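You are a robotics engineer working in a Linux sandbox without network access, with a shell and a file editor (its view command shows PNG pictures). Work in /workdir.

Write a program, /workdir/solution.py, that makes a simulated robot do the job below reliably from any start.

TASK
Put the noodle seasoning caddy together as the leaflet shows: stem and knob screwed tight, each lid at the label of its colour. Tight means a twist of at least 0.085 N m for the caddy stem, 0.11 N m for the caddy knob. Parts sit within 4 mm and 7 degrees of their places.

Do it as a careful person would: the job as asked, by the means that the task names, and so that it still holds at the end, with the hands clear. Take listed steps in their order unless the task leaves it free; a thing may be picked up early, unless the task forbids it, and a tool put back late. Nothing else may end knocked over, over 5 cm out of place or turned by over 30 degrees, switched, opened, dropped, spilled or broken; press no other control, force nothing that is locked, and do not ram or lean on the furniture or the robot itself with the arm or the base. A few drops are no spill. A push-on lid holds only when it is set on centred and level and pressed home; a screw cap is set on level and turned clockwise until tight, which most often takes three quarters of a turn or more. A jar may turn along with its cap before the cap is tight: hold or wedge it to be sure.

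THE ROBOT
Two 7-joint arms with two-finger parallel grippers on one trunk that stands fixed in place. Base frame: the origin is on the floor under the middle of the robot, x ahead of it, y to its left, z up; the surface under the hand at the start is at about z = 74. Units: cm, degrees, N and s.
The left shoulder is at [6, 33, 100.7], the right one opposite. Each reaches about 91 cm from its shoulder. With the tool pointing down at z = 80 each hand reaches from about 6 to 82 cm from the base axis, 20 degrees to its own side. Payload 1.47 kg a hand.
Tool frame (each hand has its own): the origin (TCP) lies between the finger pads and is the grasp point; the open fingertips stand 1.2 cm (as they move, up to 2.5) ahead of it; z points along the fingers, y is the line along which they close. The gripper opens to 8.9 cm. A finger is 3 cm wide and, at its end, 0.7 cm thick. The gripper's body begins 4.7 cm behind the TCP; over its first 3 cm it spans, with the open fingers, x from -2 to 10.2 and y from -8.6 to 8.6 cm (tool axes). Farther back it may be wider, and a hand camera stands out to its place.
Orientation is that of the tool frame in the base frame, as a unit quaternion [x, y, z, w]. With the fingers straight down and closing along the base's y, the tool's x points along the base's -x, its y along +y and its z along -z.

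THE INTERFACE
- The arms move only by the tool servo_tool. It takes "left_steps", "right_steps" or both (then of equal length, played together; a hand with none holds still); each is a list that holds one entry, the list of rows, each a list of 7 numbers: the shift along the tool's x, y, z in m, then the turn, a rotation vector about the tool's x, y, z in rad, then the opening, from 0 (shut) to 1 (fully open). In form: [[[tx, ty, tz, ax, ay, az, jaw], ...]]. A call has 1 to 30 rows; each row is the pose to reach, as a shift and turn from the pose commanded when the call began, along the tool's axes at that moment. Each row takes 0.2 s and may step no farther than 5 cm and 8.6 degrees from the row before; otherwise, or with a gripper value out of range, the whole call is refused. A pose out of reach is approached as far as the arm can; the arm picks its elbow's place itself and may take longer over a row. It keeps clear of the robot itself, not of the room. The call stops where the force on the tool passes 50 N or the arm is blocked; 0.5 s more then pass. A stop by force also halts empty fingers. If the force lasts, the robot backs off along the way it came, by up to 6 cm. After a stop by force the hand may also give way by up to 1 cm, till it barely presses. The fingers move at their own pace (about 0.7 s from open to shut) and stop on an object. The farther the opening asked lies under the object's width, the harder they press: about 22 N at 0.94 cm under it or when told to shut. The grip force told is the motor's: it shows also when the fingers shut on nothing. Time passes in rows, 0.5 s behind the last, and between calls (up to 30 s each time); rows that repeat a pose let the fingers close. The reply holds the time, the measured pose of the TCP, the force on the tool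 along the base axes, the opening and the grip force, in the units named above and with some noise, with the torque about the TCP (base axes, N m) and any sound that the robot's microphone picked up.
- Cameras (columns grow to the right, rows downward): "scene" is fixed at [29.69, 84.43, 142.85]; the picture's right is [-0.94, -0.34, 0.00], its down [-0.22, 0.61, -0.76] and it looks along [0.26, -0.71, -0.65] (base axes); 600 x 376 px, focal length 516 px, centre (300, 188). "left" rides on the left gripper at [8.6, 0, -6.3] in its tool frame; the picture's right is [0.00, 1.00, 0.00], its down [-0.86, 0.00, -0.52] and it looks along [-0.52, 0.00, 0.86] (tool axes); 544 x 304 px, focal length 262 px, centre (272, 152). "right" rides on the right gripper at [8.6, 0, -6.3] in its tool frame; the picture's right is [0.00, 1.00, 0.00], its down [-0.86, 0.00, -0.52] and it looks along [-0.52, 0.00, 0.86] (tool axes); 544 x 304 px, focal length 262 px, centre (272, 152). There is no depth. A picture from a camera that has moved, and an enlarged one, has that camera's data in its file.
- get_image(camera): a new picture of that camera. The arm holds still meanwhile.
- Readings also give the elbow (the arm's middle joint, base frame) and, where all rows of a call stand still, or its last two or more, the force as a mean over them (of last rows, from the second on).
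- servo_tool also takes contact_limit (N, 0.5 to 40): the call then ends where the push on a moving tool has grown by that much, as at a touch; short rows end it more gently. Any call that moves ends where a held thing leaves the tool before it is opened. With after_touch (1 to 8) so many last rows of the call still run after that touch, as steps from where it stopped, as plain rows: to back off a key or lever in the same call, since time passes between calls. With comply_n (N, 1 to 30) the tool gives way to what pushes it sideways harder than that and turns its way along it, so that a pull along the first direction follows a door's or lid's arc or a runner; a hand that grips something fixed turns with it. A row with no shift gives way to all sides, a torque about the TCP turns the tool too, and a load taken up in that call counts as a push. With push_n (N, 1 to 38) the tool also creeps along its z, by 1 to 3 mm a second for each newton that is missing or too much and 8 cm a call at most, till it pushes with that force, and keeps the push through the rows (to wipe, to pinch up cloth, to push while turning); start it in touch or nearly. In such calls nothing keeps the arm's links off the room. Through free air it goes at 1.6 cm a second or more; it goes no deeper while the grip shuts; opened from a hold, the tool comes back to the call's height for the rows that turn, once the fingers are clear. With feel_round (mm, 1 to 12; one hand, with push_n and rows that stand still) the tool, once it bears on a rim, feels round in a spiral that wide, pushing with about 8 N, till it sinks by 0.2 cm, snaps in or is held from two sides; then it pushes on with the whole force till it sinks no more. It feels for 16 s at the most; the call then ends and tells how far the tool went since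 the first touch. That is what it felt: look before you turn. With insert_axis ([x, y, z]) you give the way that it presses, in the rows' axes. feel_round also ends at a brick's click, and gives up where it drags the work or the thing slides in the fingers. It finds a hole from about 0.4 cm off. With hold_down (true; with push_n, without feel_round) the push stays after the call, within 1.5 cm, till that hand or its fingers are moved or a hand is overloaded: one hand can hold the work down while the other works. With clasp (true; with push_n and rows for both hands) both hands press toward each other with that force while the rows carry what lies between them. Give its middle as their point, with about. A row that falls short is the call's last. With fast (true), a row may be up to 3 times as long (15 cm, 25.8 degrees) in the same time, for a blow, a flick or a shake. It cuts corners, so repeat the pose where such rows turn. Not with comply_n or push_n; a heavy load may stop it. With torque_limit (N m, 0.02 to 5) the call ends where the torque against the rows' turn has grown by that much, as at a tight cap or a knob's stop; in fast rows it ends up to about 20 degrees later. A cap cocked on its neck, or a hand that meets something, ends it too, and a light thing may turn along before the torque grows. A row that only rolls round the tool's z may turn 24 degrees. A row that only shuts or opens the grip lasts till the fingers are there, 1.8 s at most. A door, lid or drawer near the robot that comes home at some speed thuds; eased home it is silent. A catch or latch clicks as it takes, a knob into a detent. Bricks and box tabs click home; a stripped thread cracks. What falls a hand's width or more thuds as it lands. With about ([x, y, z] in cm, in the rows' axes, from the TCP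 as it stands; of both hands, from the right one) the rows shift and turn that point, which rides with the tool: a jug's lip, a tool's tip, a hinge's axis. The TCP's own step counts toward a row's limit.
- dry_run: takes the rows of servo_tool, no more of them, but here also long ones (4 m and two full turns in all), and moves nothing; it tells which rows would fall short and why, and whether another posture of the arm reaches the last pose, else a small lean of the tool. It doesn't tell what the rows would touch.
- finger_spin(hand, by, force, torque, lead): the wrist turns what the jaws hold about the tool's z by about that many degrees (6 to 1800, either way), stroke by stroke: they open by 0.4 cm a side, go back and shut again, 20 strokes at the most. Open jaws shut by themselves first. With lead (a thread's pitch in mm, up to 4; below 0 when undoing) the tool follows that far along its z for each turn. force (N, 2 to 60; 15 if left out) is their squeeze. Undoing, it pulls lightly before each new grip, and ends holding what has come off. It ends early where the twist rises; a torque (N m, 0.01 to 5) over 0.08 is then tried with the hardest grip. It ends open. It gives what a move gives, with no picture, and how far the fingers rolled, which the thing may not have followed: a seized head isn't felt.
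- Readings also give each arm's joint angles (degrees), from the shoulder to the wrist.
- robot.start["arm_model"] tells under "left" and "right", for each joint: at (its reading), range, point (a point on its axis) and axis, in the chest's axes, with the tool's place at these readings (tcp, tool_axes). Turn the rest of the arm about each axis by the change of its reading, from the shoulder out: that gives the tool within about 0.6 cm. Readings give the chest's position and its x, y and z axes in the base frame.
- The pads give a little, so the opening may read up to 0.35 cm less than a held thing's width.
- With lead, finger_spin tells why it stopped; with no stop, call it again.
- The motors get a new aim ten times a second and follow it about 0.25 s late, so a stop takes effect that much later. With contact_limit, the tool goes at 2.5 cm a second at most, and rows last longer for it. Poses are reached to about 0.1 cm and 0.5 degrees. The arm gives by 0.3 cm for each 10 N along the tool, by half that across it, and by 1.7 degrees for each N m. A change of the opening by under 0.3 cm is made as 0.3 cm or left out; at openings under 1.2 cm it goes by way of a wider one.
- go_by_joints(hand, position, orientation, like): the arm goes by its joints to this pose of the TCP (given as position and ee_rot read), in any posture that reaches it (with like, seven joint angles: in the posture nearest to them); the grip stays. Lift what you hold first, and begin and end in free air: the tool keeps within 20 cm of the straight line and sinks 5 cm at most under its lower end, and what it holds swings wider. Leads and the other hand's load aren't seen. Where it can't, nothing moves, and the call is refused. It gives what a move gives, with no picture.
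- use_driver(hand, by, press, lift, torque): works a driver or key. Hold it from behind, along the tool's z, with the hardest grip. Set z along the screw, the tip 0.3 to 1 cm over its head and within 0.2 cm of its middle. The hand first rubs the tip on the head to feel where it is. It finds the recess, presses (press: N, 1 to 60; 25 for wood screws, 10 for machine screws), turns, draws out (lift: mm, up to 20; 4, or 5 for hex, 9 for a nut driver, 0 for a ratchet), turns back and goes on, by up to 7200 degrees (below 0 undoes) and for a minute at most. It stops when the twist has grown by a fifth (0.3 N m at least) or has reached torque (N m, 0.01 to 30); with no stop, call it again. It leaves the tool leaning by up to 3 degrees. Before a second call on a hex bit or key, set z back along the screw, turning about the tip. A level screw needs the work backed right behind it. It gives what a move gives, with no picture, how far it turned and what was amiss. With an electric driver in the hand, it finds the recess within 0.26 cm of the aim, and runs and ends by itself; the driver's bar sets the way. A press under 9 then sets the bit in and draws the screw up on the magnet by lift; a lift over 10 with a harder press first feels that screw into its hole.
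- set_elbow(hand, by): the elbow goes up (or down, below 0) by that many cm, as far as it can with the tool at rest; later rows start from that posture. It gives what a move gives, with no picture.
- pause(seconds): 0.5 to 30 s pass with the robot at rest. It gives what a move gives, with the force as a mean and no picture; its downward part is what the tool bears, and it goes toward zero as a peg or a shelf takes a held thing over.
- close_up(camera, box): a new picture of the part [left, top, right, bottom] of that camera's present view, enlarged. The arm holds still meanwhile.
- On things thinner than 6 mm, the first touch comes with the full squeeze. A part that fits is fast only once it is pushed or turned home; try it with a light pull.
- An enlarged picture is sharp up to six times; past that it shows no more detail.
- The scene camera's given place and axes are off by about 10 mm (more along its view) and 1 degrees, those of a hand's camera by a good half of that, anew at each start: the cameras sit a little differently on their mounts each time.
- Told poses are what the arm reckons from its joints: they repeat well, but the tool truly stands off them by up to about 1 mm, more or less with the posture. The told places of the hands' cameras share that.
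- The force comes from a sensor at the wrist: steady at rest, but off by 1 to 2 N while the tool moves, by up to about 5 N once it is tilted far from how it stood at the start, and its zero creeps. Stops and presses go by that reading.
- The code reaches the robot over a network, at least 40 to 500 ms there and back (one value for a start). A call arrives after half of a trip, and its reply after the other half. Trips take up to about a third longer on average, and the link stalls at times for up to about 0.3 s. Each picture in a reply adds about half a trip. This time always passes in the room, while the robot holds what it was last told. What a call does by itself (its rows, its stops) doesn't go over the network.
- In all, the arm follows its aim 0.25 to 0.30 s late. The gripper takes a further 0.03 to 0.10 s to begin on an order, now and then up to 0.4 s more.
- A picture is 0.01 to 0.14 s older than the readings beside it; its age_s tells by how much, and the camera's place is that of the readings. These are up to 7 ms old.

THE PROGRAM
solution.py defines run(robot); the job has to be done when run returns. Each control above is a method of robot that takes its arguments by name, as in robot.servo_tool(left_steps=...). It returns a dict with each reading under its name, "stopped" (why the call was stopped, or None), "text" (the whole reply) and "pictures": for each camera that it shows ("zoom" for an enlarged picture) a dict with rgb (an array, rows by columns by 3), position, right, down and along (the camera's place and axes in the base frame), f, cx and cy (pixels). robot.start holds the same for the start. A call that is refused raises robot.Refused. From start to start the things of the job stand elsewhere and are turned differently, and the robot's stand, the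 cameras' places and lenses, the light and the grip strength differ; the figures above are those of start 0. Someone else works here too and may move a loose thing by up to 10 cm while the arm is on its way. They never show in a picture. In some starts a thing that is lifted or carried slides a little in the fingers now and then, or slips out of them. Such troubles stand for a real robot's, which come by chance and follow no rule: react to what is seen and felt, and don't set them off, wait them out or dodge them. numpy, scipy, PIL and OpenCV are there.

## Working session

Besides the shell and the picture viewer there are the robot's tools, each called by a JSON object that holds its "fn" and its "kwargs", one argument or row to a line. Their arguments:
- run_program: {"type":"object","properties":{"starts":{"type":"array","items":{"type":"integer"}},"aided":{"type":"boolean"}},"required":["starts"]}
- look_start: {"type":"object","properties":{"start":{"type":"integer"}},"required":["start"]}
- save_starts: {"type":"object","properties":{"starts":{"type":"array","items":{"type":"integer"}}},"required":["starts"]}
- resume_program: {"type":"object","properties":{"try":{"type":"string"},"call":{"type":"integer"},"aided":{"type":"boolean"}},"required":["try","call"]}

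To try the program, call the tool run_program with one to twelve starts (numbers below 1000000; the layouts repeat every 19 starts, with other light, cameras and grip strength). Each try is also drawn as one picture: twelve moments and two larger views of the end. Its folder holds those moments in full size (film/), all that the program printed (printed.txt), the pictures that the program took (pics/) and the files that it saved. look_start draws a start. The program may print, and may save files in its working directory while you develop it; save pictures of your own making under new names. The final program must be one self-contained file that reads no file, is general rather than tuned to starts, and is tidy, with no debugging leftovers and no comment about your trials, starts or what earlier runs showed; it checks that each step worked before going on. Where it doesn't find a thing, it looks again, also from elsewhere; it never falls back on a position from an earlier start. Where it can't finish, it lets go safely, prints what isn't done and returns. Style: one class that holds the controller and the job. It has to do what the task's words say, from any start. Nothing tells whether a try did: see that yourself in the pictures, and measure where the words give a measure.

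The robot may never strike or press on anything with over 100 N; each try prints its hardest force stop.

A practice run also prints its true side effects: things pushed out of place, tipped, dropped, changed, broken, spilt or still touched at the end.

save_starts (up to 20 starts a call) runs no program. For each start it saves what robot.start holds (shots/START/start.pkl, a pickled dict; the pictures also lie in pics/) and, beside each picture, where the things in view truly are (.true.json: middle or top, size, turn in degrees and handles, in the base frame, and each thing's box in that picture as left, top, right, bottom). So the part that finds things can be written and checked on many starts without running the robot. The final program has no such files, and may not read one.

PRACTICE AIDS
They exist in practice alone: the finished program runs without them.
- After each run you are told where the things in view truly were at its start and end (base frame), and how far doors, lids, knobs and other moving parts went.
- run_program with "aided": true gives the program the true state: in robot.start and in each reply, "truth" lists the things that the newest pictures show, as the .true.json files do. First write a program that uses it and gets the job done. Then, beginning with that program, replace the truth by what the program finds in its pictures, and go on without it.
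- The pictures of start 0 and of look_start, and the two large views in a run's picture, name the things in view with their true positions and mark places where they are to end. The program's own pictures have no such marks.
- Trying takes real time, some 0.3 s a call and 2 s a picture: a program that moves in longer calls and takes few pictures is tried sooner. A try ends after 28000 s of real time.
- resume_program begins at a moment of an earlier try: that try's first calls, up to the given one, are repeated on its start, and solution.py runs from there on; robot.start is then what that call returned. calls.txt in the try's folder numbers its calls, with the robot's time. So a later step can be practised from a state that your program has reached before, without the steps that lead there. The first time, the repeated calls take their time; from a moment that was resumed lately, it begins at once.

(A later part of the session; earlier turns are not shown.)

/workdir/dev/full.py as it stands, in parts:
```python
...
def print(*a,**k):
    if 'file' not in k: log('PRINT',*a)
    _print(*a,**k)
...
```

```bash
cd /workdir && cat src/6_plan.py; cat dev/shim.py dev/full.py; ls runs/030_start100/pics | head -20
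```

```text
# ---------------------------------------------------------------- choosing grips

MARGINS = np.array([0.0, 0.1, 0.25, 0.5, 0.8, 1.2, 1.8])
FINE, FINE_CORNER, FINE_CELLS = 0.1, np.array([0.0, -65.0]), (1150, 1500)
SPINS = np.array([frame(turn=angle * UP) for angle in range(0, 360, 10)])
BALL = np.vstack([circle(7 * np.cos(dip), -7 * np.sin(dip), 12) for dip in (0, 0.5, 1.0, 1.4)])

HOVER, ELBOW_LIMIT, BLOCK_SHIFT = 9.0, -37.0, 3.8
TWISTS = {"stem": 0.085, "knob": 0.11}
PUSHED = (*PAINTS, "spoon")
# For each part: how far above its seat it can first touch, and how far above it counts as in.
ENTRIES = {"stem": (1.1, 0.85), "knob": (1.1, 1.15), "pot": (1.5, 0.5), "lid": (0.8, 0.3), "spoon": (SPOON_LENGTH, 0.6)}
# For each part that stands: its width, and the heights at which the fingertips may take it, best first.
STANDING_GRIPS = {"stem": (1.6, [8.6]), "knob": (3.6, [1.0]), "pot": (5.4, [3.4, 4.4, 5.3]),
                  **dict.fromkeys(PAINTS, (5.5, [0.6]))}

# For each part that has fallen: where the fingertips take it, along the table from its origin and above the table.
FALLEN_GRIPS = {("stem", "lying"): (-8.0, 0.2), ("knob", "lying"): (-2.2, 0.9), ("knob", "upturned"): (0, 0.4),
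                ("pot", "lying"): (-4.6, 1.7), ("pot", "upturned"): (0, 3.6),
                **{(paint, "upturned"): (0, 0.2) for paint in PAINTS}}
QUARTER_TURN = {"upturned": "lying", "lying": "standing"}


def columns(thing):
    """Convex pieces that between them hold a thing."""
    if thing.kind == "leaflet":
        return [carry(thing.pose, lattice((0.53 * z - 0.8, 19.3), (-21, 21), [z])) for z in range(1, 28)]
    return solids_of(thing.kind, thing.pose) + [carry(thing.pose, loop) for _, loop in SHAPES[thing.kind].marks]


def skyline(pieces):
    """For each margin, a map of the height under which a point comes that close to one of the pieces."""
    maps = np.full((len(MARGINS) - 1, *FINE_CELLS), TABLE + 0.1, np.float32)
    for piece in sorted(pieces, key=lambda piece: piece[:, 2].max()):
        hull = cv2.convexHull(np.round((piece[:, :2] - FINE_CORNER) / FINE)[:, ::-1].astype(np.int32))
        for heights, margin in zip(maps, MARGINS[1:]):
            cv2.fillConvexPoly(heights, hull, piece[:, 2].max() + margin)
            cv2.polylines(heights, [hull], True, piece[:, 2].max() + margin, int(2 * margin / FINE))
    return maps


def clearance(sky, points):
    """The widest margin that each set of points keeps. What is clear also has a clear way straight up."""
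    cells = np.round((points[..., :2] - FINE_CORNER) / FINE).astype(int).clip(0, np.array(FINE_CELLS) - 1)
    return MARGINS[(sky[:, cells[..., 0], cells[..., 1]] < points[..., 2]).all(axis=-1).sum(axis=0)]


def carry_all(poses, points):
    return points @ poses[:, :3, :3].transpose(0, 2, 1) + poses[:, None, :3, 3]


def hand_clearance(hand, poses, fingers, sky, slack=0.0):
    """The margin that hand and wrist keep at each pose; none if the elbow swings out toward the wall."""
    arm = posture(hand, poses)
    wrist = (arm.joints[:, :, None] + BALL).reshape(len(poses), -1, 3)
    points = np.hstack([carry_all(poses, fingers), carry_all(poses, BODY) - 0.5 * UP, wrist])
    return clearance(sky, points) * (arm.elbow[:, 1] > ELBOW_LIMIT - slack)


def sight(sky, poses, thing):
    """For each tool pose, the share of a thing's pieces to which the camera has a free line."""
    points, lenses = pieces_of(thing)[:, None], (poses @ LENS)[:, None, None, :3, 3]
    return (clearance(sky, points + np.linspace(0.05, 0.7, 30)[:, None] * (lenses - points)) > 0).mean(axis=1)


def merits(hand, poses, fingers, sky):
    """How good these tool poses are, by the room round the hand and the ease of the arm; 0 is unfit."""
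    arm, spare = posture(hand, poses), spare_reach(hand, poses)
    near = dot(arm.joints[:, 1] - SHOULDER[hand], arm.outward)[:, 0] < 16
    able = (spare > 0.8) & (abs(arm.roll) < 158) & (arm.bend > 20) & ~near
    ease = (1 - 0.3 * ramp(abs(arm.roll), 110, 160) - 0.02 * abs(arm.roll) / 160
            - 0.2 * ramp(spare, 2.5, 0.8) - 0.3 * ramp(arm.bend, 40, 20))
    result = np.zeros(len(poses))
    if able.any():
        result[able] = ease[able] * np.sqrt(np.minimum(hand_clearance(hand, poses[able], fingers, sky), 1.2) / 1.2)
    return result


def repeats(poses, earlier):
    """For each tool pose, how many of the earlier ones are much like it, as seen from above."""
    marks = np.array([(0, 0, 0), (8, 0, -8)])
    return sum(np.linalg.norm((carry_all(poses, marks) - carry(pose, marks))[..., :2], axis=-1).max(axis=1) < 3.5
               for pose in earlier)


def pinch(point, width, lean, turn=0, side=0):
    """The tool with the ends of its pads at a point, its fingers swung toward +x by lean."""
    pose = frame(turn=(side, 0, 0)) @ tool_pose((0, 0, 0), turn, (lean, 0))
    toward_lower_corner = np.clip(-pose[2, 0] / 0.38, -0.9, 0.9)
    return shifted(pose, point - carry(pose, (toward_lower_corner, 0, fingertip(width))))


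def above_table(poses, fingers, most=None):
    """The tool poses, raised as far as is needed to keep the fingers off the table, but by no more than most."""
    poses = poses.copy()
    lowest = (poses[..., 2, :3] @ fingers.T).min(axis=-1) + poses[..., 2, 3]
    poses[..., 2, 3] += np.clip(TABLE + 0.2 - lowest, 0, most)
    return poses


def grip(pose, width, slack, worth, seats=False, short=0.0):
    """A way to hold a part. seats: it can be put in its place so, and is then let go that far short."""
    return SimpleNamespace(pose=pose, width=width, opening=width + slack, worth=worth - 0.15 * (slack <= 1),
                           seats=seats, short=short, fingers=finger_points(width + slack, width))


def standing_grips(kind):
    """With the hand leaning well over, a part can be fetched from far off, but not be put in its place."""
    width, heights = STANDING_GRIPS[kind]
    return [grip(pinch((height + 0.012 * abs(lean)) * UP, width, lean), width, slack,
                 1 - 0.008 * abs(lean) - 0.08 * rank, abs(lean) < (1 if kind in TWISTS else 30))
            for rank, height in enumerate(heights) for lean in (0, 8, -8, 16, -16, 26, -26, 36, 46, 56)
            for slack in (2.2, 1.0)]


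def fallen_grips(kind, stance):
    """With the hand leaning well over, a part can be given a quarter turn; other grips only move it."""
    width, (along, height) = STANDING_GRIPS[kind][0], FALLEN_GRIPS[kind, stance]
    leans = (50, 58, 64, 42, 34, 0, 18, -18, -34, -50) + (-58, -64, -42) * (stance == "upturned")
    rest = np.linalg.inv(resting_pose(kind, stance))
    return [grip(rest @ above_table(pinch(np.array([along, 0, TABLE + height]), width, lean, turn, side),
                                    finger_points(width)),
                 width, slack, 1 - 0.002 * abs(abs(lean) - 50) - 0.015 * abs(side))
            for lean in leans for turn in (0, 180) for side in (0, 12, -12, 26, -26) for slack in (2.2, 1.0)]


def face_grips():
    """Grips by its two faces for a lid that stands on its rim. Set down aslant, it tips over the right way up."""
    top = frame((0.9, 0, LID_HEIGHT / 2), (0, 90, 0))
    return [grip(frame(turn=lean * UP) @ top @ pinch(np.zeros(3), LID_HEIGHT, 0, turn), LID_HEIGHT, slack,
                 1 - 0.005 * abs(lean))
            for lean in (0, 15, -15, 30, -30, 45, -45) for turn in (90, -90) for slack in (2.2, 1.0)]


def cross_grip(along, height, width, slack, lean, turn, side, seats=False):
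    """A grip across a spoon's head or shank, worth the less the less far the pads reach past its axis."""
    pose = pinch(np.array([along, 0, TABLE + height]), width, lean, turn, side)
    pose = np.linalg.inv(resting_pose("spoon", "lying")) @ above_table(pose, finger_points(width + slack, width))
    x, _, z = carry(np.linalg.inv(pose), np.outer(np.linspace(*(0.3, 1.7) if width > 1 else (-5, -1.1), 15), UP)).T
    purchase = np.max(fingertip(width) - z, where=abs(x) < 1.5, initial=0)
    skew = abs(wrap(2 * turn)) / 2
    worth = ramp(purchase, 0.2, 0.6) * (1 - 0.008 * abs(side) - 0.004 * abs(lean - 40 * seats) - 0.012 * skew)
    short = 0.2 - carry(pose, finger_points(width))[:, 2].min()
    return grip(pose, width, slack, worth * (1 if width > 1 else 0.75), seats, short)


def end_grip(aside, slack, turn, side):
    """A grip on the two ends of a spoon's head, with one finger just over the shank."""
    pose = frame((-0.56, 0, TABLE + 1.42), (side, 0, 0)) @ tool_pose((0, aside, fingertip(2.8)), turn + 90)
    worth = 0.7 - 0.004 * abs(side) - 0.15 * abs(aside) - 0.004 * abs(wrap(2 * turn))
    return grip(np.linalg.inv(resting_pose("spoon", "lying")) @ pose, 2.8, slack, worth)


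def spoon_grips():
    """With the hand leaning well over, a spoon can be turned upright. All manner of other grips can move it."""
    grips = [cross_grip(-1.2, 0, 2.5, slack, lean, 0, side, True)
             for lean in (40, 50, 32) for side in (0, 8, -8) for slack in (1.8, 0.9)]
    for index, spread in enumerate(np.random.default_rng(0).uniform(-1, 1, (700, 5))):
        along, height, lean, skew, side = spread * abs(spread) ** 0.3 * (1.15, 0.7, 45, 24, 38)
        slack, turn = (0.9, skew / 2.5) if index % 3 == 0 else (1.8, skew)
        grips += [cross_grip(along - 0.9, max(height, 0), 2.5, slack, lean, turn + 180 * (index % 2), side),
                  cross_grip(along + 3.5, 0, 0.3, slack, lean, turn + 180 * (index % 2), side),
                  end_grip(along, slack, turn / 2 + 180 * (index % 2), side)]
    return grips


@cache
def grips_for(kind, stance):
    """All ways to hold a part that rests so, best first."""
    if kind == "spoon":
        grips = spoon_grips()
    elif kind == "block":
        grips = [grip(pinch(5.5 * UP, 6.0, lean, turn), 6.0, 2.2, 1 - 0.008 * abs(lean))
                 for lean in (0, 13, -13, 26, -26) for turn in (0, 180)]
    elif kind in PAINTS and stance == "lying":
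        grips = face_grips()
    else:
        grips = standing_grips(kind) if stance == "standing" else fallen_grips(kind, stance)
    return sorted((way for way in grips if way.worth > 0.1), key=lambda way: -way.worth)


def sides(kind, stance):
    """The turns about its axis under which a thing offers the same grips."""
    return SPINS[:1] if stance == "lying" or kind == "block" else SPINS


def under(seat):
    """The seats that a seat rests on."""
    return [seat.base, *under(seat.base)] if seat and seat.base else []


def best_of(plans):
    return max(filter(None, plans), key=lambda plan: plan.worth, default=None)



# ---- dev shim
import pickle,time,traceback
np.set_printoptions(precision=2,suppress=True,linewidth=200)
LOGF=open('log.txt','w');TRUTH={};VIEWS=[];B=[None]
def log(*a):
    print(f"[{B[0].readings['clock']:.0f}]",*a,file=LOGF,flush=True)
def kindof(n):
    for k in PAINTS+('tray','stem','knob','block','leaflet','spoon','pot'):
        if k in n:return k
def true_mid(kind,pose):
    return carry(pose,{'spoon':(0,0,-2.45),'leaflet':(9.65,0,13.3),'tray':(0,0,1.5),'block':(0,0,3.9),'stem':(0,0,6.25),'knob':(0,0,1.7),'pot':(0,0,3.4)}.get(kind,(0,0,.8)))
def true_err(kind,pose):
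    c=true_mid(kind,pose);L=[np.array(t['centre']) for t in B[0].readings.get('truth',[]) if kindof(t['name'])==kind]
    return min((c-x for x in L),key=np.linalg.norm) if L else None
def wrap_method(name,after):
    f=getattr(CaddyBuilder,name)
    def g(self,*a,**k):
        r=f(self,*a,**k);after(self,r,*a,**k);return r
    setattr(CaddyBuilder,name,g)
MINY=[0]
def _call(self,r,control,**k):
    MINY[0]=min(MINY[0],self.readings['right_elbow'][1] if self.readings['clock']>12 else 0)
    odd=[l for l in r['text'].split('\n') if 'leant' in l or ('out of reach' in l and control!='set_elbow') or 'sound' in l or 'heard' in l]
    if (r.get('stopped') and 'as much as was asked' not in r['stopped'] and 'sank' not in r['stopped']) or odd: log('  call',control,r.get('stopped'),odd)
    for t in r.get('truth',[]):TRUTH[t['name'],tuple(t['centre'])]=t
wrap_method('call',_call)
def _look(self,v,hand,*a):
    VIEWS.append(dict(hand=hand,rgb=np.round(v.rgb*self.white[hand]).astype(np.uint8),told=v.told,pose=v.pose,f=v.f,centre=v.centre,blockers=v.blockers,tool=self.tool(hand),clock=self.readings['clock'],zoom=bool(a),truth=self.readings.get('truth'),
       things=[(t.kind,t.pose.copy()) for t in self.things()],load=self.load and (self.load.kind,self.load.pose.copy())));v.n=len(VIEWS)-1
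wrap_method('look',_look)
_fit=fit;LAST=[None];ALL=[]
def fit(*a,**k):
    LAST[0]=_fit(*a,**k);ALL.append(LAST[0]);del ALL[:-60];return LAST[0]
wrap_method('refit',lambda self,r,thing,views,shift:log('  refit',thing.kind,[views.n],r,f'{LAST[0].support:.2f}',thing.pose[:3,3],'err',true_err(thing.kind,thing.pose)))
wrap_method('recognise',lambda self,r,views:log('recognise',[v.n for v in views][::7],'missing',r,' '.join(f"{t.kind}({t.pose[0,3]:.0f},{t.pose[1,3]:.0f})" for t in self.things() if not hasattr(t,'filled'))))
wrap_method('find_tray',lambda self,r,views:log('  tray',[v.n for v in views][::7],r,f'{max([f.support for f in ALL[-4:] if self.tray and f.pose is self.tray.pose]+[0]):.2f}',self.tray and (self.tray.pose[:2,3],round(bearing(self.tray.pose[:3,0]),1),true_err('tray',self.tray.pose))))
wrap_method('feels_open',lambda self,r,p:log('PRINT feels_open',r))
wrap_method('route',lambda self,r,*a:len(r)>(4 if a[0]=='left' else 6) and log('detour',r[-1]))
wrap_method('calibrate',lambda self,r,h:log('mount',h,self.mount[h][:3,3],Rotation.from_matrix(self.mount[h][:3,:3]).as_rotvec(degrees=True)))
def dump(b):
    pickle.dump(dict(views=VIEWS,truth=list(TRUTH.values()),white=b.white,mount=b.mount,things=[(t.kind,t.pose) for t in b.things()],seats=[(s.kind,s.place,s.filled) for s in b.seats]),open('data.pkl','wb'))
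    log('min right elbow y',MINY[0],'pictures',len(VIEWS))
def pre_method(name,before):
    f=getattr(CaddyBuilder,name)
    def g(self,*a,**k):
        before(self,*a,**k);return f(self,*a,**k)
    setattr(CaddyBuilder,name,g)
def _plan(self,p):
    g=p.thing.pose@p.side@p.way.pose;y,l=yaw_and_lean(g)
    log('PLAN',p.thing.kind,stance_of(p.thing)[:4],p.thing.pose[:2,3],p.hand,'SEAT' if p.seat else 'SHIFT',p.goal[:2,3],f'worth {p.worth:.2f} w {p.way.width} open {p.way.opening:.1f} z {g[2,3]:.1f} yaw {y:.0f} lean',l.round(),'call',NC[0])
NC=[0]
def _count(self,*a,**k):NC[0]+=1
pre_method('call',_count)
pre_method('carry_out',_plan)
SUP=[0]
def _sl(self):self._old=self.load.pose.copy();ALL.clear()
pre_method('see_load',_sl)
def _sl2(self,r):
    SUP[0]=([f.support for f in ALL if np.allclose(f.pose,self.load_pose())]+[0])[0]
    d=self.load.pose[:3,3]-self._old[:3,3];log('  load',len(VIEWS)-1,f'{SUP[0]:.2f} d',d,'tilt',round(angle_between(self.load.pose[:3,2],self._old[:3,2]),1),'w',self.readings[self.load.hand+'_opening'],'err',true_err(self.load.kind,self.load_pose()))
wrap_method('see_load',_sl2)
wrap_method('feel_down',lambda self,r,h,*a,**k:self.load and log('  down',r,self.load_pose()[:3,3],self.readings[h+'_ft_force']))
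wrap_method('press',lambda self,r,h,*a,**k:log('  press',a,k,self.load_pose()[:3,3] if self.load else self.tool(h)[:3,3],self.readings[h+'_ft_force']))
wrap_method('wiggle_in',lambda self,r,h:log('  wiggle',self.readings['stopped'],self.load_pose()[:3,3] if self.load else self.tool(h)[:3,3],self.readings[h+'_ft_force']))
wrap_method('inspect',lambda self,r,t:log('  inspect',t.kind,len(VIEWS)-1,stance_of(t),t.pose[:3,3],'axis',t.pose[:3,2],f'{IDS[0].support:.2f}','err',true_err(t.kind,t.pose)))
_id=identify;IDS=[None]
def identify(*a):
    IDS[0]=_id(*a);return IDS[0]
def _ph(self,r,h,seat):
    log('  home',round(carry(self.tool(h),finger_points(0))[:,2].min()-85.3,2),self.readings[h+'_ft_force'])
wrap_method('push_home',_ph)
_c=CaddyBuilder.call
def _cc(self,c,**k):
    l=self.load
    try:return _c(self,c,**k)
    except RuntimeError:
        log('DROP',l.kind,f"after {self.readings['clock']-GT[0]:.1f}s",'from',l.origin[:3,3],'at',(self.tool(l.hand)@l.pose)[:3,3],'open',self.readings[l.hand+'_opening'],self.readings['stopped'],[x for x in self.readings['text'].split('\n') if 'thud' in x]);raise
CaddyBuilder.call=_cc
wrap_method('twist',lambda self,r,h,n:log('  twist',round(r,3),self.tool(h)[:3,3]))
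wrap_method('call',lambda self,r,c,**k:c=='finger_spin' and log('  spin',r.get('fingers rolled'),self.tool(k['hand'])[:3,3]))
wrap_method('review_seats',lambda self,r,v:self.seats and log('  seats',''.join('-fD'[int(s.filled)+int(s.done)] for s in self.seats)))
pre_method('return_to',lambda self,s:log('PRINT return_to',s.kind))
_t=CaddyBuilder.take;GT=[0]
def _tt(self,p):
    r=_t(self,p);GT[0]=self.readings['clock'];return r
CaddyBuilder.take=_tt
def _el(self,r,c,**k):
    if self.readings['right_elbow'][1]<-39.5 and self.readings['clock']>12 and c not in('get_image','close_up'):
        t=self.tool('right');y,l=yaw_and_lean(t);a=posture('right',t)
        log('  ELBOW',c,np.array(self.readings['right_elbow']),'model',a.elbow,'tool',t[:3,3],round(y),l.round(),f'bend {a.bend:.0f}',np.array(self.readings['right_joint angles']))
wrap_method('call',_el)
def _sj(self,r,h,o):
    if o==0 and not self.load and r>0.1:log('  shut',r,self.tool(h)[:3,3],self.readings[h+'_ft_force'])
    if o==0 and not self.load and LP[0] is not None and LP[0].way.width==2.8:
        log('  endgrip',r,len(VIEWS));self.look(h,middle_of(LP[0].thing),4.5)
LP=[None]
pre_method('carry_out',lambda self,p:LP.__setitem__(0,p))
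wrap_method('set_jaw',_sj)
_print=print
def print(*a,**k):
    if 'file' not in k: log('PRINT',*a)
    _print(*a,**k)
def run(robot):
    b=B[0]=CaddyBuilder(robot)
    try: b.build()
    except Exception: log(traceback.format_exc());_print('CRASH')
    dump(b)
000_left.json
000_left.png
000_right.json
000_right.png
000_scene.json
000_scene.png
005_right.json
005_right.png
008_right.json
008_right.png
010_right.json
010_right.png
012_right.json
012_right.png
019_left.json
019_left.png
021_left.json
021_left.png
023_left.json
023_left.png
```

```bash
cd /workdir && awk '$2>560 && $2<1420' runs/030_start100/calls.txt | awk '{printf "%s:%s:%s ", $1,$2,substr($4,1,5)} NR%14==0{print ""}' | head -60; ls runs/030_start100/pics/*.png | sed 's/.*\///' | tr '\n' ' ' | cut -c1-3000
```

```text
177:565.6:finge 178:567.2:servo 179:568.1:servo 180:569.3:servo 181:570.4:servo 182:571.6:servo 183:572.7:servo 184:573.9:servo 185:575.0:servo 186:576.1:servo 187:577.9:servo 188:580.3:servo 189:584.4:servo 190:585.7:servo 
191:585.9:get_i 192:586.3:close 193:587.8:servo 194:588.8:servo 195:589.7:servo 196:593.7:servo 197:595.2:servo 198:601.3:servo 199:603.5:servo 200:604.9:servo 201:606.0:servo 202:608.2:go_by 203:609.6:servo 204:611.4:go_by 
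205:612.9:servo 206:613.1:get_i 207:615.4:go_by 208:615.6:get_i 209:617.3:go_by 210:617.5:get_i 211:619.9:go_by 212:620.1:get_i 213:622.1:go_by 214:623.9:servo 215:626.0:go_by 216:627.5:servo 217:627.7:get_i 218:630.0:go_by 
219:630.2:get_i 220:631.9:go_by 221:632.1:get_i 222:634.2:go_by 223:634.5:get_i 224:641.6:go_by 225:643.4:servo 226:645.0:go_by 227:646.8:servo 228:647.0:get_i 229:650.0:go_by 230:650.2:get_i 231:651.8:go_by 232:652.0:get_i 
233:654.8:go_by 234:655.0:get_i 235:656.9:go_by 236:658.7:servo 237:661.1:go_by 238:662.9:servo 239:663.1:get_i 240:665.9:go_by 241:666.2:get_i 242:667.8:go_by 243:668.0:get_i 244:671.0:go_by 245:671.2:get_i 246:680.3:go_by 
247:681.8:servo 248:684.5:go_by 249:686.2:servo 250:686.4:get_i 251:688.5:go_by 252:688.7:get_i 253:690.5:go_by 254:690.8:get_i 255:693.1:go_by 256:693.3:get_i 257:696.2:go_by 258:698.0:servo 259:699.9:go_by 260:701.6:servo 
261:701.8:get_i 262:704.8:go_by 263:705.0:get_i 264:707.6:go_by 265:707.8:get_i 266:709.8:go_by 267:710.0:get_i 268:726.0:servo 269:728.2:servo 270:728.4:get_i 271:728.7:close 272:730.2:servo 273:731.2:servo 274:732.1:servo 
275:735.9:servo 276:737.5:servo 277:743.4:servo 278:747.4:servo 279:751.5:servo 280:751.8:close 281:752.8:get_i 282:754.1:servo 283:755.0:servo 284:756.1:servo 285:757.5:servo 286:774.6:servo 287:777.1:servo 288:778.1:servo 
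289:783.2:servo 290:784.2:servo 291:788.5:servo 292:788.8:close 293:789.7:get_i 294:790.8:servo 295:791.7:servo 296:792.7:servo 297:796.0:servo 298:813.3:servo 299:815.6:servo 300:817.0:servo 301:819.5:servo 302:821.8:servo 
303:823.2:servo 304:823.4:get_i 305:823.8:close 306:825.3:servo 307:826.3:servo 308:827.2:servo 309:831.0:servo 310:833.2:servo 311:839.2:servo 312:843.4:servo 313:847.5:servo 314:847.8:close 315:852.7:servo 316:855.3:servo 
317:856.6:servo 318:859.0:servo 319:861.2:go_by 320:862.8:servo 321:865.4:go_by 322:867.1:servo 323:867.4:get_i 324:869.6:go_by 325:869.9:get_i 326:871.7:go_by 327:871.9:get_i 328:875.0:go_by 329:875.2:get_i 330:877.3:go_by 
331:879.0:servo 332:881.2:go_by 333:882.9:servo 334:883.1:get_i 335:885.3:go_by 336:885.5:get_i 337:887.1:go_by 338:887.4:get_i 339:889.5:go_by 340:889.7:get_i 341:898.5:servo 342:898.7:close 343:903.5:servo 344:904.9:set_e 
345:905.1:close 346:910.5:servo 347:910.7:close 348:915.5:servo 349:916.9:set_e 350:917.1:close 351:928.4:servo 352:930.2:servo 353:931.8:servo 354:935.1:servo 355:936.6:servo 356:941.5:servo 357:945.2:servo 358:949.0:servo 
359:950.7:servo 360:953.5:servo 361:953.7:get_i 362:954.0:close 363:955.7:servo 364:956.6:servo 365:957.6:servo 366:961.4:servo 367:962.9:servo 368:968.9:servo 369:971.9:servo 370:976.0:servo 371:976.2:close 372:977.3:get_i 
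373:978.7:servo 374:982.6:servo 375:984.6:servo 376:985.9:servo 377:988.3:servo 378:993.8:servo 379:998.3:servo 380:999.7:servo 381:999.9:get_i 382:1000.2:close 383:1001.8:servo 384:1002.7:servo 385:1003.7:servo 386:1007.4:servo 
387:1009.0:servo 388:1011.8:servo 389:1014.1:servo 390:1017.1:go_by 391:1018.6:servo 392:1020.5:go_by 393:1022.0:servo 394:1022.2:get_i 395:1025.2:go_by 396:1025.4:get_i 397:1027.8:go_by 398:1028.1:get_i 399:1031.2:go_by 400:1031.4:get_i 
401:1033.6:go_by 402:1035.4:servo 403:1037.6:go_by 404:1039.4:servo 405:1039.6:get_i 406:1041.7:go_by 407:1042.0:get_i 408:1043.5:go_by 409:1043.7:get_i 410:1045.8:go_by 411:1046.0:get_i 412:1054.7:servo 413:1054.9:close 414:1059.7:servo 
415:1059.9:close 416:1066.6:servo 417:1068.3:servo 418:1071.7:servo 419:1073.2:servo 420:1077.4:servo 421:1079.2:servo 422:1079.4:get_i 423:1079.7:close 424:1081.2:servo 425:1082.2:servo 426:1085.9:servo 427:1087.5:servo 428:1093.5:servo 
429:1097.4:servo 430:1098.7:set_e 431:1102.8:servo 432:1103.0:close 433:1104.0:get_i 434:1105.3:servo 435:1109.2:servo 436:1111.4:servo 437:1112.8:servo 438:1115.1:servo 439:1118.9:servo 440:1120.2:servo 441:1120.4:get_i 442:1120.8:close 
443:1122.4:servo 444:1123.4:servo 445:1127.4:servo 446:1128.9:servo 447:1131.4:servo 448:1133.4:servo 449:1134.7:servo 450:1134.9:close 451:1136.8:servo 452:1140.3:servo 453:1141.7:servo 454:1144.0:servo 455:1148.8:servo 456:1150.1:servo 
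457:1150.3:close 458:1155.0:servo 459:1155.2:close 460:1162.7:servo 461:1167.4:servo 462:1168.8:servo 463:1169.0:get_i 464:1169.3:close 465:1170.8:servo 466:1171.8:servo 467:1172.8:servo 468:1176.5:servo 469:1178.1:servo 470:1181.4:servo 
471:1185.9:servo 472:1190.5:servo 473:1192.4:servo 474:1192.7:close 475:1194.3:servo 476:1198.2:servo 477:1199.5:servo 478:1201.9:servo 479:1206.1:servo 480:1210.0:servo 481:1211.6:servo 482:1211.8:close 483:1216.5:servo 484:1216.7:close 
485:1223.1:servo 486:1224.8:servo 487:1228.0:servo 488:1229.6:servo 489:1238.1:servo 490:1239.9:servo 491:1240.1:get_i 492:1240.5:close 493:1241.9:servo 494:1242.9:servo 495:1243.9:servo 496:1247.6:servo 497:1249.2:servo 498:1250.8:servo 
499:1257.2:servo 500:1258.3:servo 501:1258.6:close 502:1260.2:servo 503:1263.9:servo 504:1265.2:servo 505:1267.6:servo 506:1272.7:servo 507:1274.1:servo 508:1274.3:close 509:1279.0:servo 510:1279.3:close 511:1284.7:servo 512:1286.0:servo 
513:1286.2:get_i 514:1286.6:close 515:1288.1:servo 516:1289.0:servo 517:1290.0:servo 518:1293.7:servo 519:1295.3:servo 520:1296.9:servo 521:1300.7:servo 522:1301.8:set_e 523:1302.0:close 524:1303.8:servo 525:1307.4:servo 526:1308.7:servo 
527:1311.1:servo 528:1315.6:servo 529:1317.3:servo 530:1317.5:close 531:1322.2:servo 532:1322.5:close 533:1328.8:servo 534:1330.5:servo 535:1333.9:servo 536:1335.4:servo 537:1337.8:servo 538:1339.6:servo 539:1339.8:get_i 540:1340.1:close 
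541:1341.7:servo 542:1342.6:servo 543:1343.6:servo 544:1347.7:servo 545:1349.6:servo 546:1355.6:servo 547:1360.2:servo 548:1361.2:set_e 549:1365.4:servo 550:1366.4:set_e 551:1366.6:close 552:1367.6:get_i 553:1368.9:servo 554:1369.8:servo 
555:1370.8:servo 556:1374.5:servo 557:1376.5:servo 558:1377.9:servo 559:1380.2:servo 560:1382.6:servo 561:1385.0:go_by 562:1386.6:servo 563:1389.4:servo 564:1390.5:set_e 565:1392.4:servo 566:1394.4:servo 567:1395.7:set_e 568:1397.2:servo 
569:1397.4:get_i 570:1397.8:close 571:1399.3:servo 572:1400.3:servo 573:1401.2:servo 574:1405.0:servo 575:1407.3:servo 576:1413.3:servo 577:1414.5:servo 578:1415.8:servo 579:1417.0:servo 580:1419.7:servo 581:1419.9:close 000_left.png 000_right.png 000_scene.png 005_right.png 008_right.png 010_right.png 012_right.png 019_left.png 021_left.png 023_left.png 026_left.png 029_zoom.png 033_zoom.png 036_zoom.png 039_zoom.png 041_zoom.png 045_zoom.png 049_zoom.png 071_zoom.png 076_zoom.png 081_zoom.png 086_zoom.png 090_zoom.png 095_zoom.png 1000_right.png 1002_zoom.png 100_zoom.png 1010_right.png 1012_right.png 1014_right.png 1016_right.png 1021_left.png 1023_left.png 1025_left.png 1027_left.png 1029_zoom.png 1031_zoom.png 1036_left.png 1037_zoom.png 1046_zoom.png 1053_zoom.png 1055_zoom.png 1066_right.png 1067_zoom.png 106_zoom.png 1077_zoom.png 1078_right.png 1092_right.png 1093_zoom.png 1102_zoom.png 1104_zoom.png 1105_zoom.png 1116_zoom.png 111_zoom.png 1121_zoom.png 1125_zoom.png 1127_zoom.png 1128_zoom.png 1134_zoom.png 1138_zoom.png 1140_zoom.png 1141_zoom.png 1149_zoom.png 1157_right.png 1159_right.png 1161_right.png 1163_right.png 1168_left.png 116_zoom.png 1170_left.png 1172_left.png 1174_left.png 1176_zoom.png 1178_zoom.png 1180_zoom.png 1182_zoom.png 1185_left.png 1186_zoom.png 1196_zoom.png 1203_zoom.png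 1205_zoom.png 121_zoom.png 1220_right.png 1221_zoom.png 1232_zoom.png 1233_right.png 1246_zoom.png 1247_right.png 1253_zoom.png 1254_right.png 125_zoom.png 1270_zoom.png 1271_right.png 1284_zoom.png 1292_right.png 1294_right.png 1296_right.png 1298_right.png 1303_left.png 1305_left.png 1307_left.png 1309_left.png 130_zoom.png 1311_zoom.png 1314_zoom.png 1329_right.png 1330_zoom.png 1342_zoom.png 1343_right.png 1354_zoom.png 1355_right.png 135_zoom.png 1368_zoom.png 1369_right.png 1383_zoom.png 1392_right.png 1394_right.png 1396_right.png 1398_right.png 139_zoom.png 1403_left.png 1405_left.png 1407_left.png 1409_left.png 1411_zoom.png 1414_zoom.png 1428_right.png 1429_zoom.png 1440_zoom.png 1441_right.png 1452_zoom.png 1453_right.png 1465_zoom.png 1466_right.png 146_left.png 147_zoom.png 1480_zoom.png 1488_right.png 1490_right.png 1492_right.png 1494_right.png 1499_left.png 1501_left.png 1503_left.png 1505_left.png 1507_zoom.png 1510_zoom.png 1524_right.png 1525_zoom.png 1534_zoom.png 1535_right.png 1547_zoom.png 1548_right.png 1561_zoom.png 1562_right.png 1575_zoom.png 1583_right.png 1585_right.png 1587_right.png 1589_right.png 1594_left.png 1596_left.png 1598_left.png 159_zoom.png 1600_left.png 1602_zoom.png 1605_zoom.png 160_zoom.png 161_left.png 1621_right.png 1622_zoom.png 1634_zoom.png 1635_right.png 1648_zoom.png 1649_right.png 1661_zoom.png 1662_right.png 1675_zoom.png 1683_right.png 1685_right.png 1687_right.png 1689_right.png 1694_left.png 1696_left.png 1698_left.png 1700_left.png 1702_zoom.png 1705_zoom.png 1722_right.png 1723_zoom.png 1736_zoom.png 1737_right.png 1748_zoom.png 1749_right.png 1761_zoom.png 1762_right.png 1775_zoom.png 1783_right.png 1785_right.png 1787_right.png 1789_right.png 1794_left.png 1796_left.png 1798_left.png 1800_left.png 1803_zoom.png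 1806_zoom.png 1819_right.png 1820_zoom.png 1829_zoom.png 1830_right.png 1843_zoom.png 1
```

```bash
cd /workdir && cat > dev/mp.py <<'E'
import sys,glob,os,cv2,numpy as np
run=sys.argv[1];ids=[int(a) for a in sys.argv[2:]]
fs={int(os.path.basename(f).split('_')[0]):f for f in glob.glob(f'/workdir/runs/{run}/pics/*.png')}
ims=[]
for i in ids:
    k=min(fs,key=lambda k:abs(k-i-0.1));im=cv2.resize(cv2.imread(fs[k]),(544,304));cv2.putText(im,os.path.basename(fs[k]),(4,16),0,.55,(0,0,255),2);ims.append(im)
while len(ims)%3:ims.append(np.zeros_like(ims[0]))
cv2.imwrite('/workdir/v/a.png',np.vstack([np.hstack(ims[i:i+3]) for i in range(0,len(ims),3)]))
E
python dev/mp.py 030_start100 192 218 224 272 281 282 293 294 306 315 335 341
```

```text
(no output)
```

View /workdir/v/a.png

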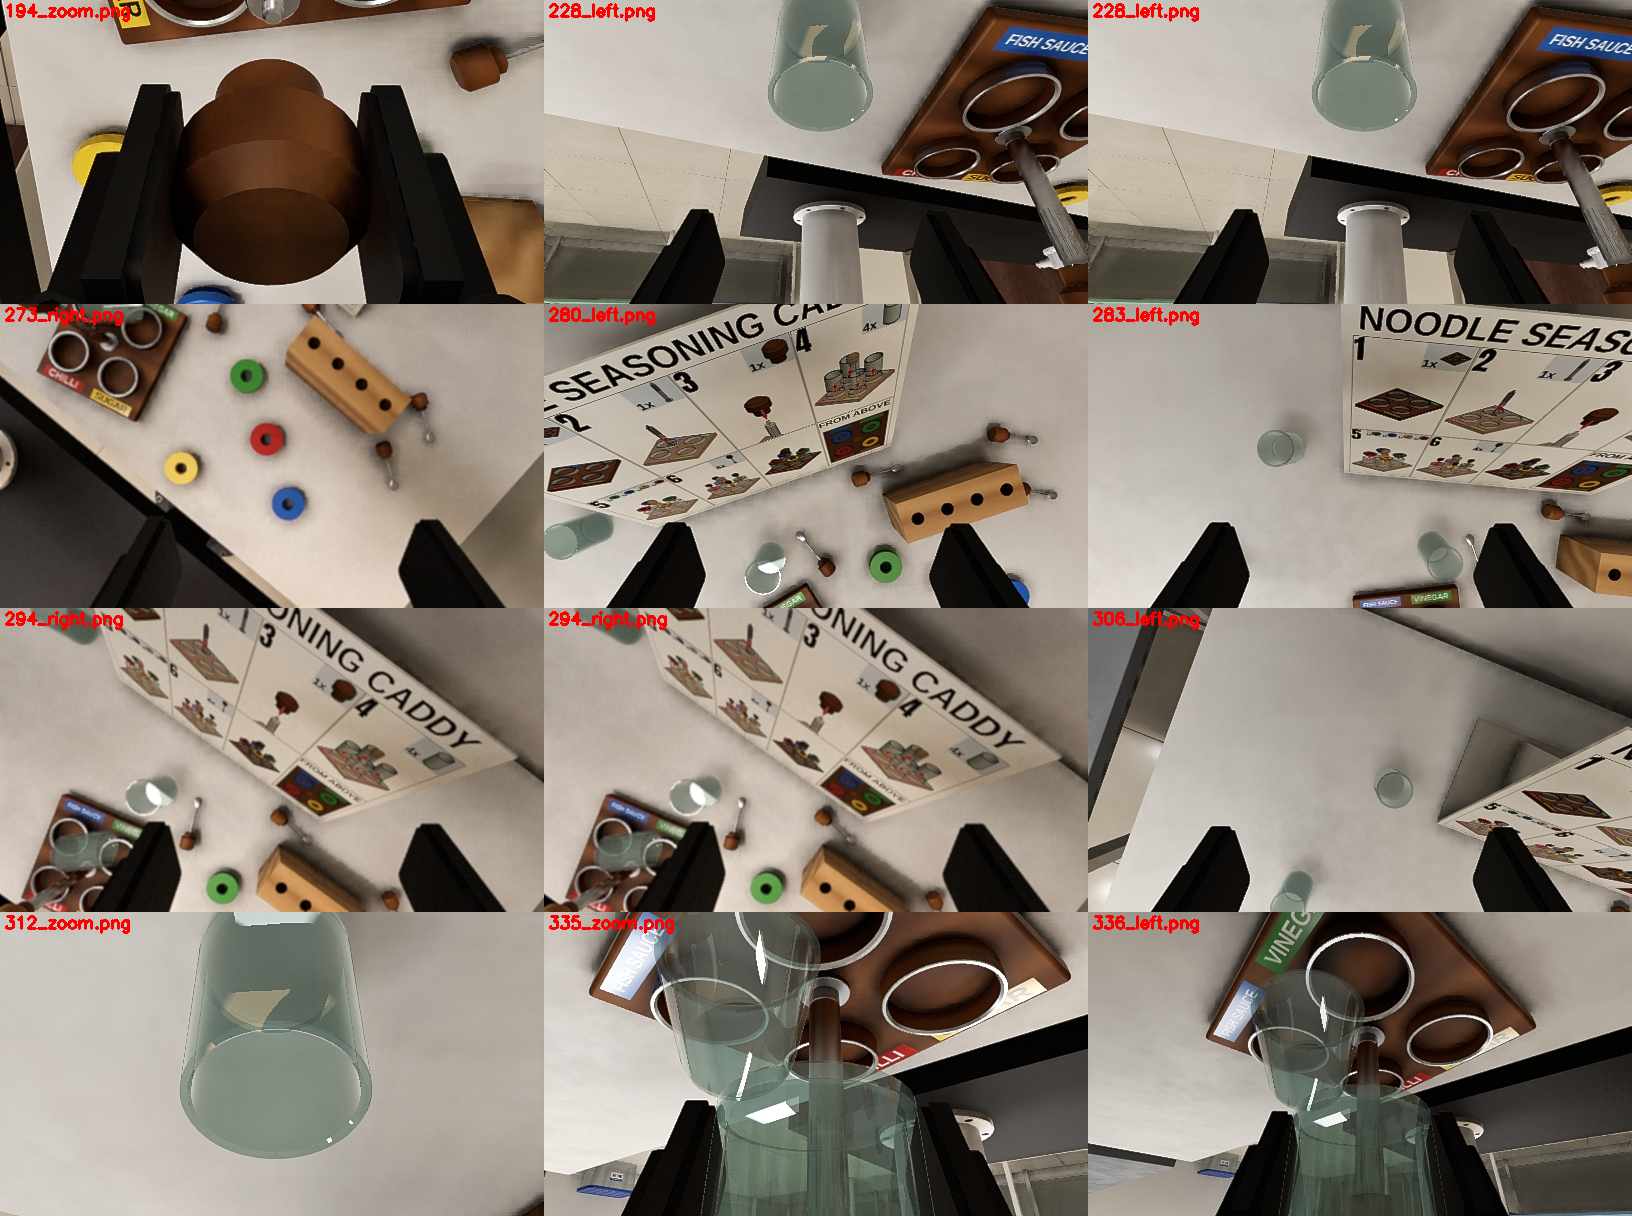

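```bash
cd /workdir && python - <<'E'
import glob,re,collections,numpy as np
tot=collections.Counter();near=[];runs=0;times=collections.defaultdict(list)
for f in sorted(glob.glob('runs/*/log.txt')):
    tray=None;runs+=1
    L=open(f).read().split('\n')
    for i,l in enumerate(L):
        m=re.search(r'tray \[.*?\] True [\d.]+ \(array\(\[ *([-\d.]+), *([-\d.]+)',l)
        if m:tray=np.array([float(m[1]),float(m[2])])
        m=re.search(r'DROP (\w+) (?:after ([\d.]+)s )?from \[(.*?)\] at \[(.*?)\]',l)
        if m and tray is not None:
            at=np.array(m[4].split(),float);k=m[1] if m[1] not in('red','green','blue','yellow') else 'lid'
            tot[k]+=1;d=np.linalg.norm(at[:2]-tray)
            if d<16:near.append((f[5:-8],k,round(d,1),at[2],m[2],[x[-40:] for x in L if 'Not done' in x or 'put together' in x]))
print(runs,tot)
for n in near:print(n)
E
```

```text
88 Counter({'spoon': 27, 'pot': 11, 'lid': 8, 'stem': 2})
('021_start25', 'spoon', np.float64(15.1), np.float64(81.66), '2.4', ['[1803] PRINT The caddy is put together.'])
('024_start38', 'spoon', np.float64(5.9), np.float64(89.32), '48.9', ['lid, red lid, spoon, spoon, spoon, spoon'])
('025_start38', 'pot', np.float64(12.1), np.float64(93.49), '7.3', ['[1670] PRINT The caddy is put together.'])
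('029_start88', 'spoon', np.float64(11.2), np.float64(92.33), '9.2', ['[2217] PRINT The caddy is put together.'])
```

```bash
cd /workdir && python - <<'E'
import glob,os,cv2,numpy as np
ims=[]
for r in ('030_start104','030_start110','029_start83'):
    fs=sorted(glob.glob(f'runs/{r}/pics/*_left.png')+glob.glob(f'runs/{r}/pics/*_right.png'),key=lambda f:int(os.path.basename(f).split('_')[0]))
    for f in (fs[-5],fs[-4],fs[-3]):
        im=cv2.imread(f);cv2.putText(im,r+os.path.basename(f),(4,16),0,.55,(0,0,255),2);ims.append(im)
cv2.imwrite('v/a.png',np.vstack([np.hstack(ims[i:i+3]) for i in range(0,9,3)]))
E
```

```text
(no output)
```

View /workdir/v/a.png

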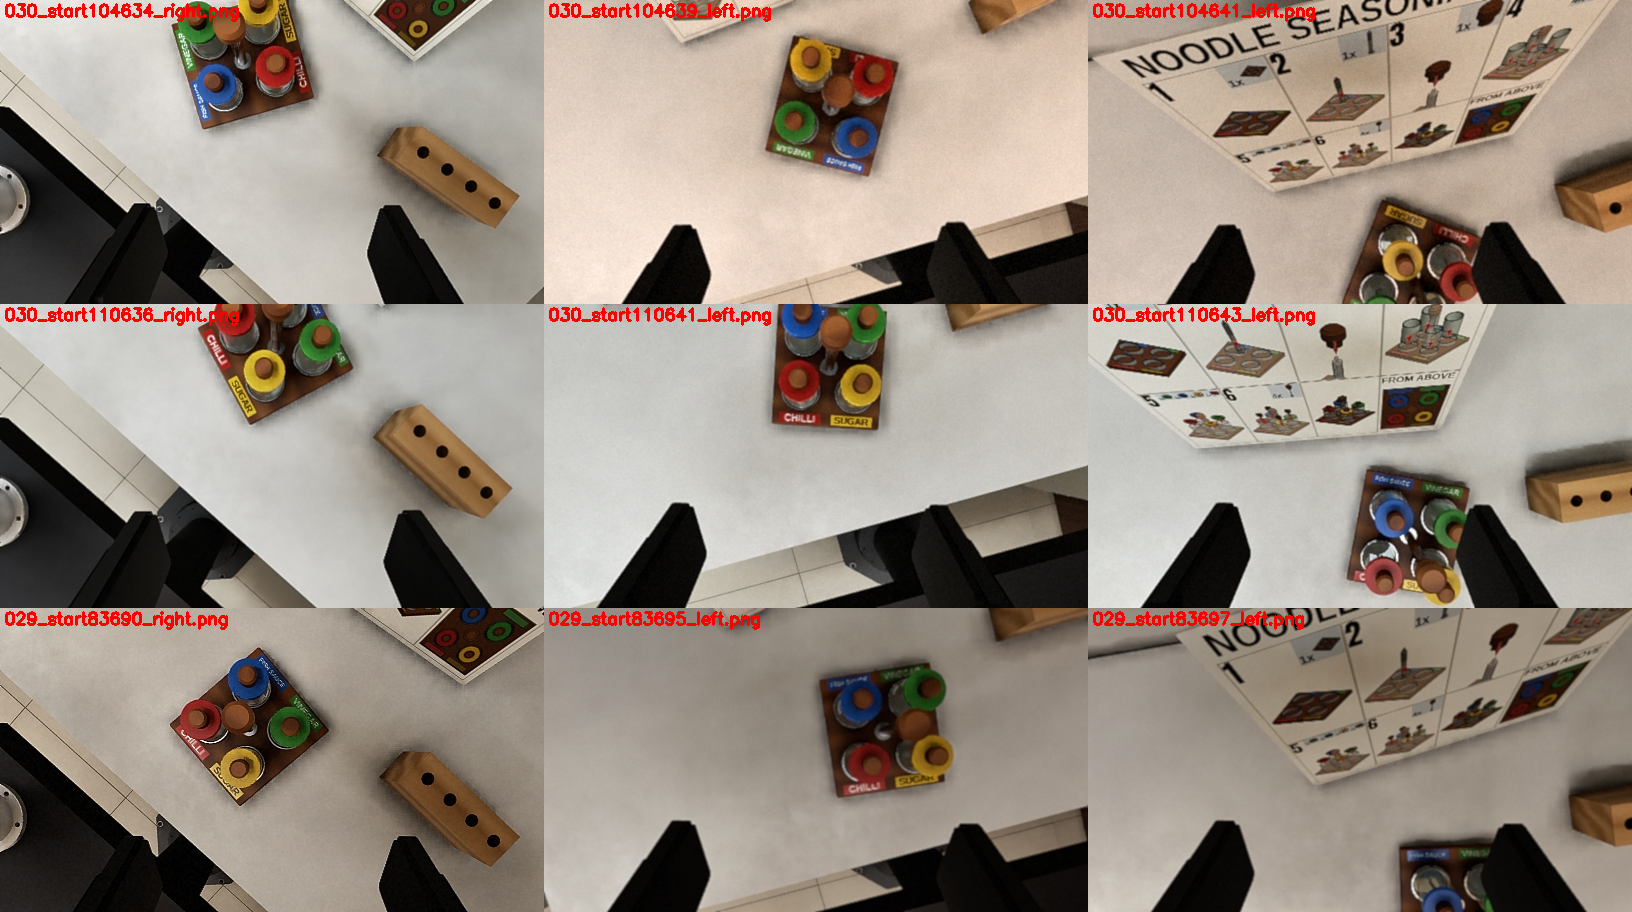

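```bash
cd /workdir && python dev/mp.py 030_start100 346 347 368 400 404 408 428 429 490 491 510 530 625 640 680
```

```text
(no output)
```

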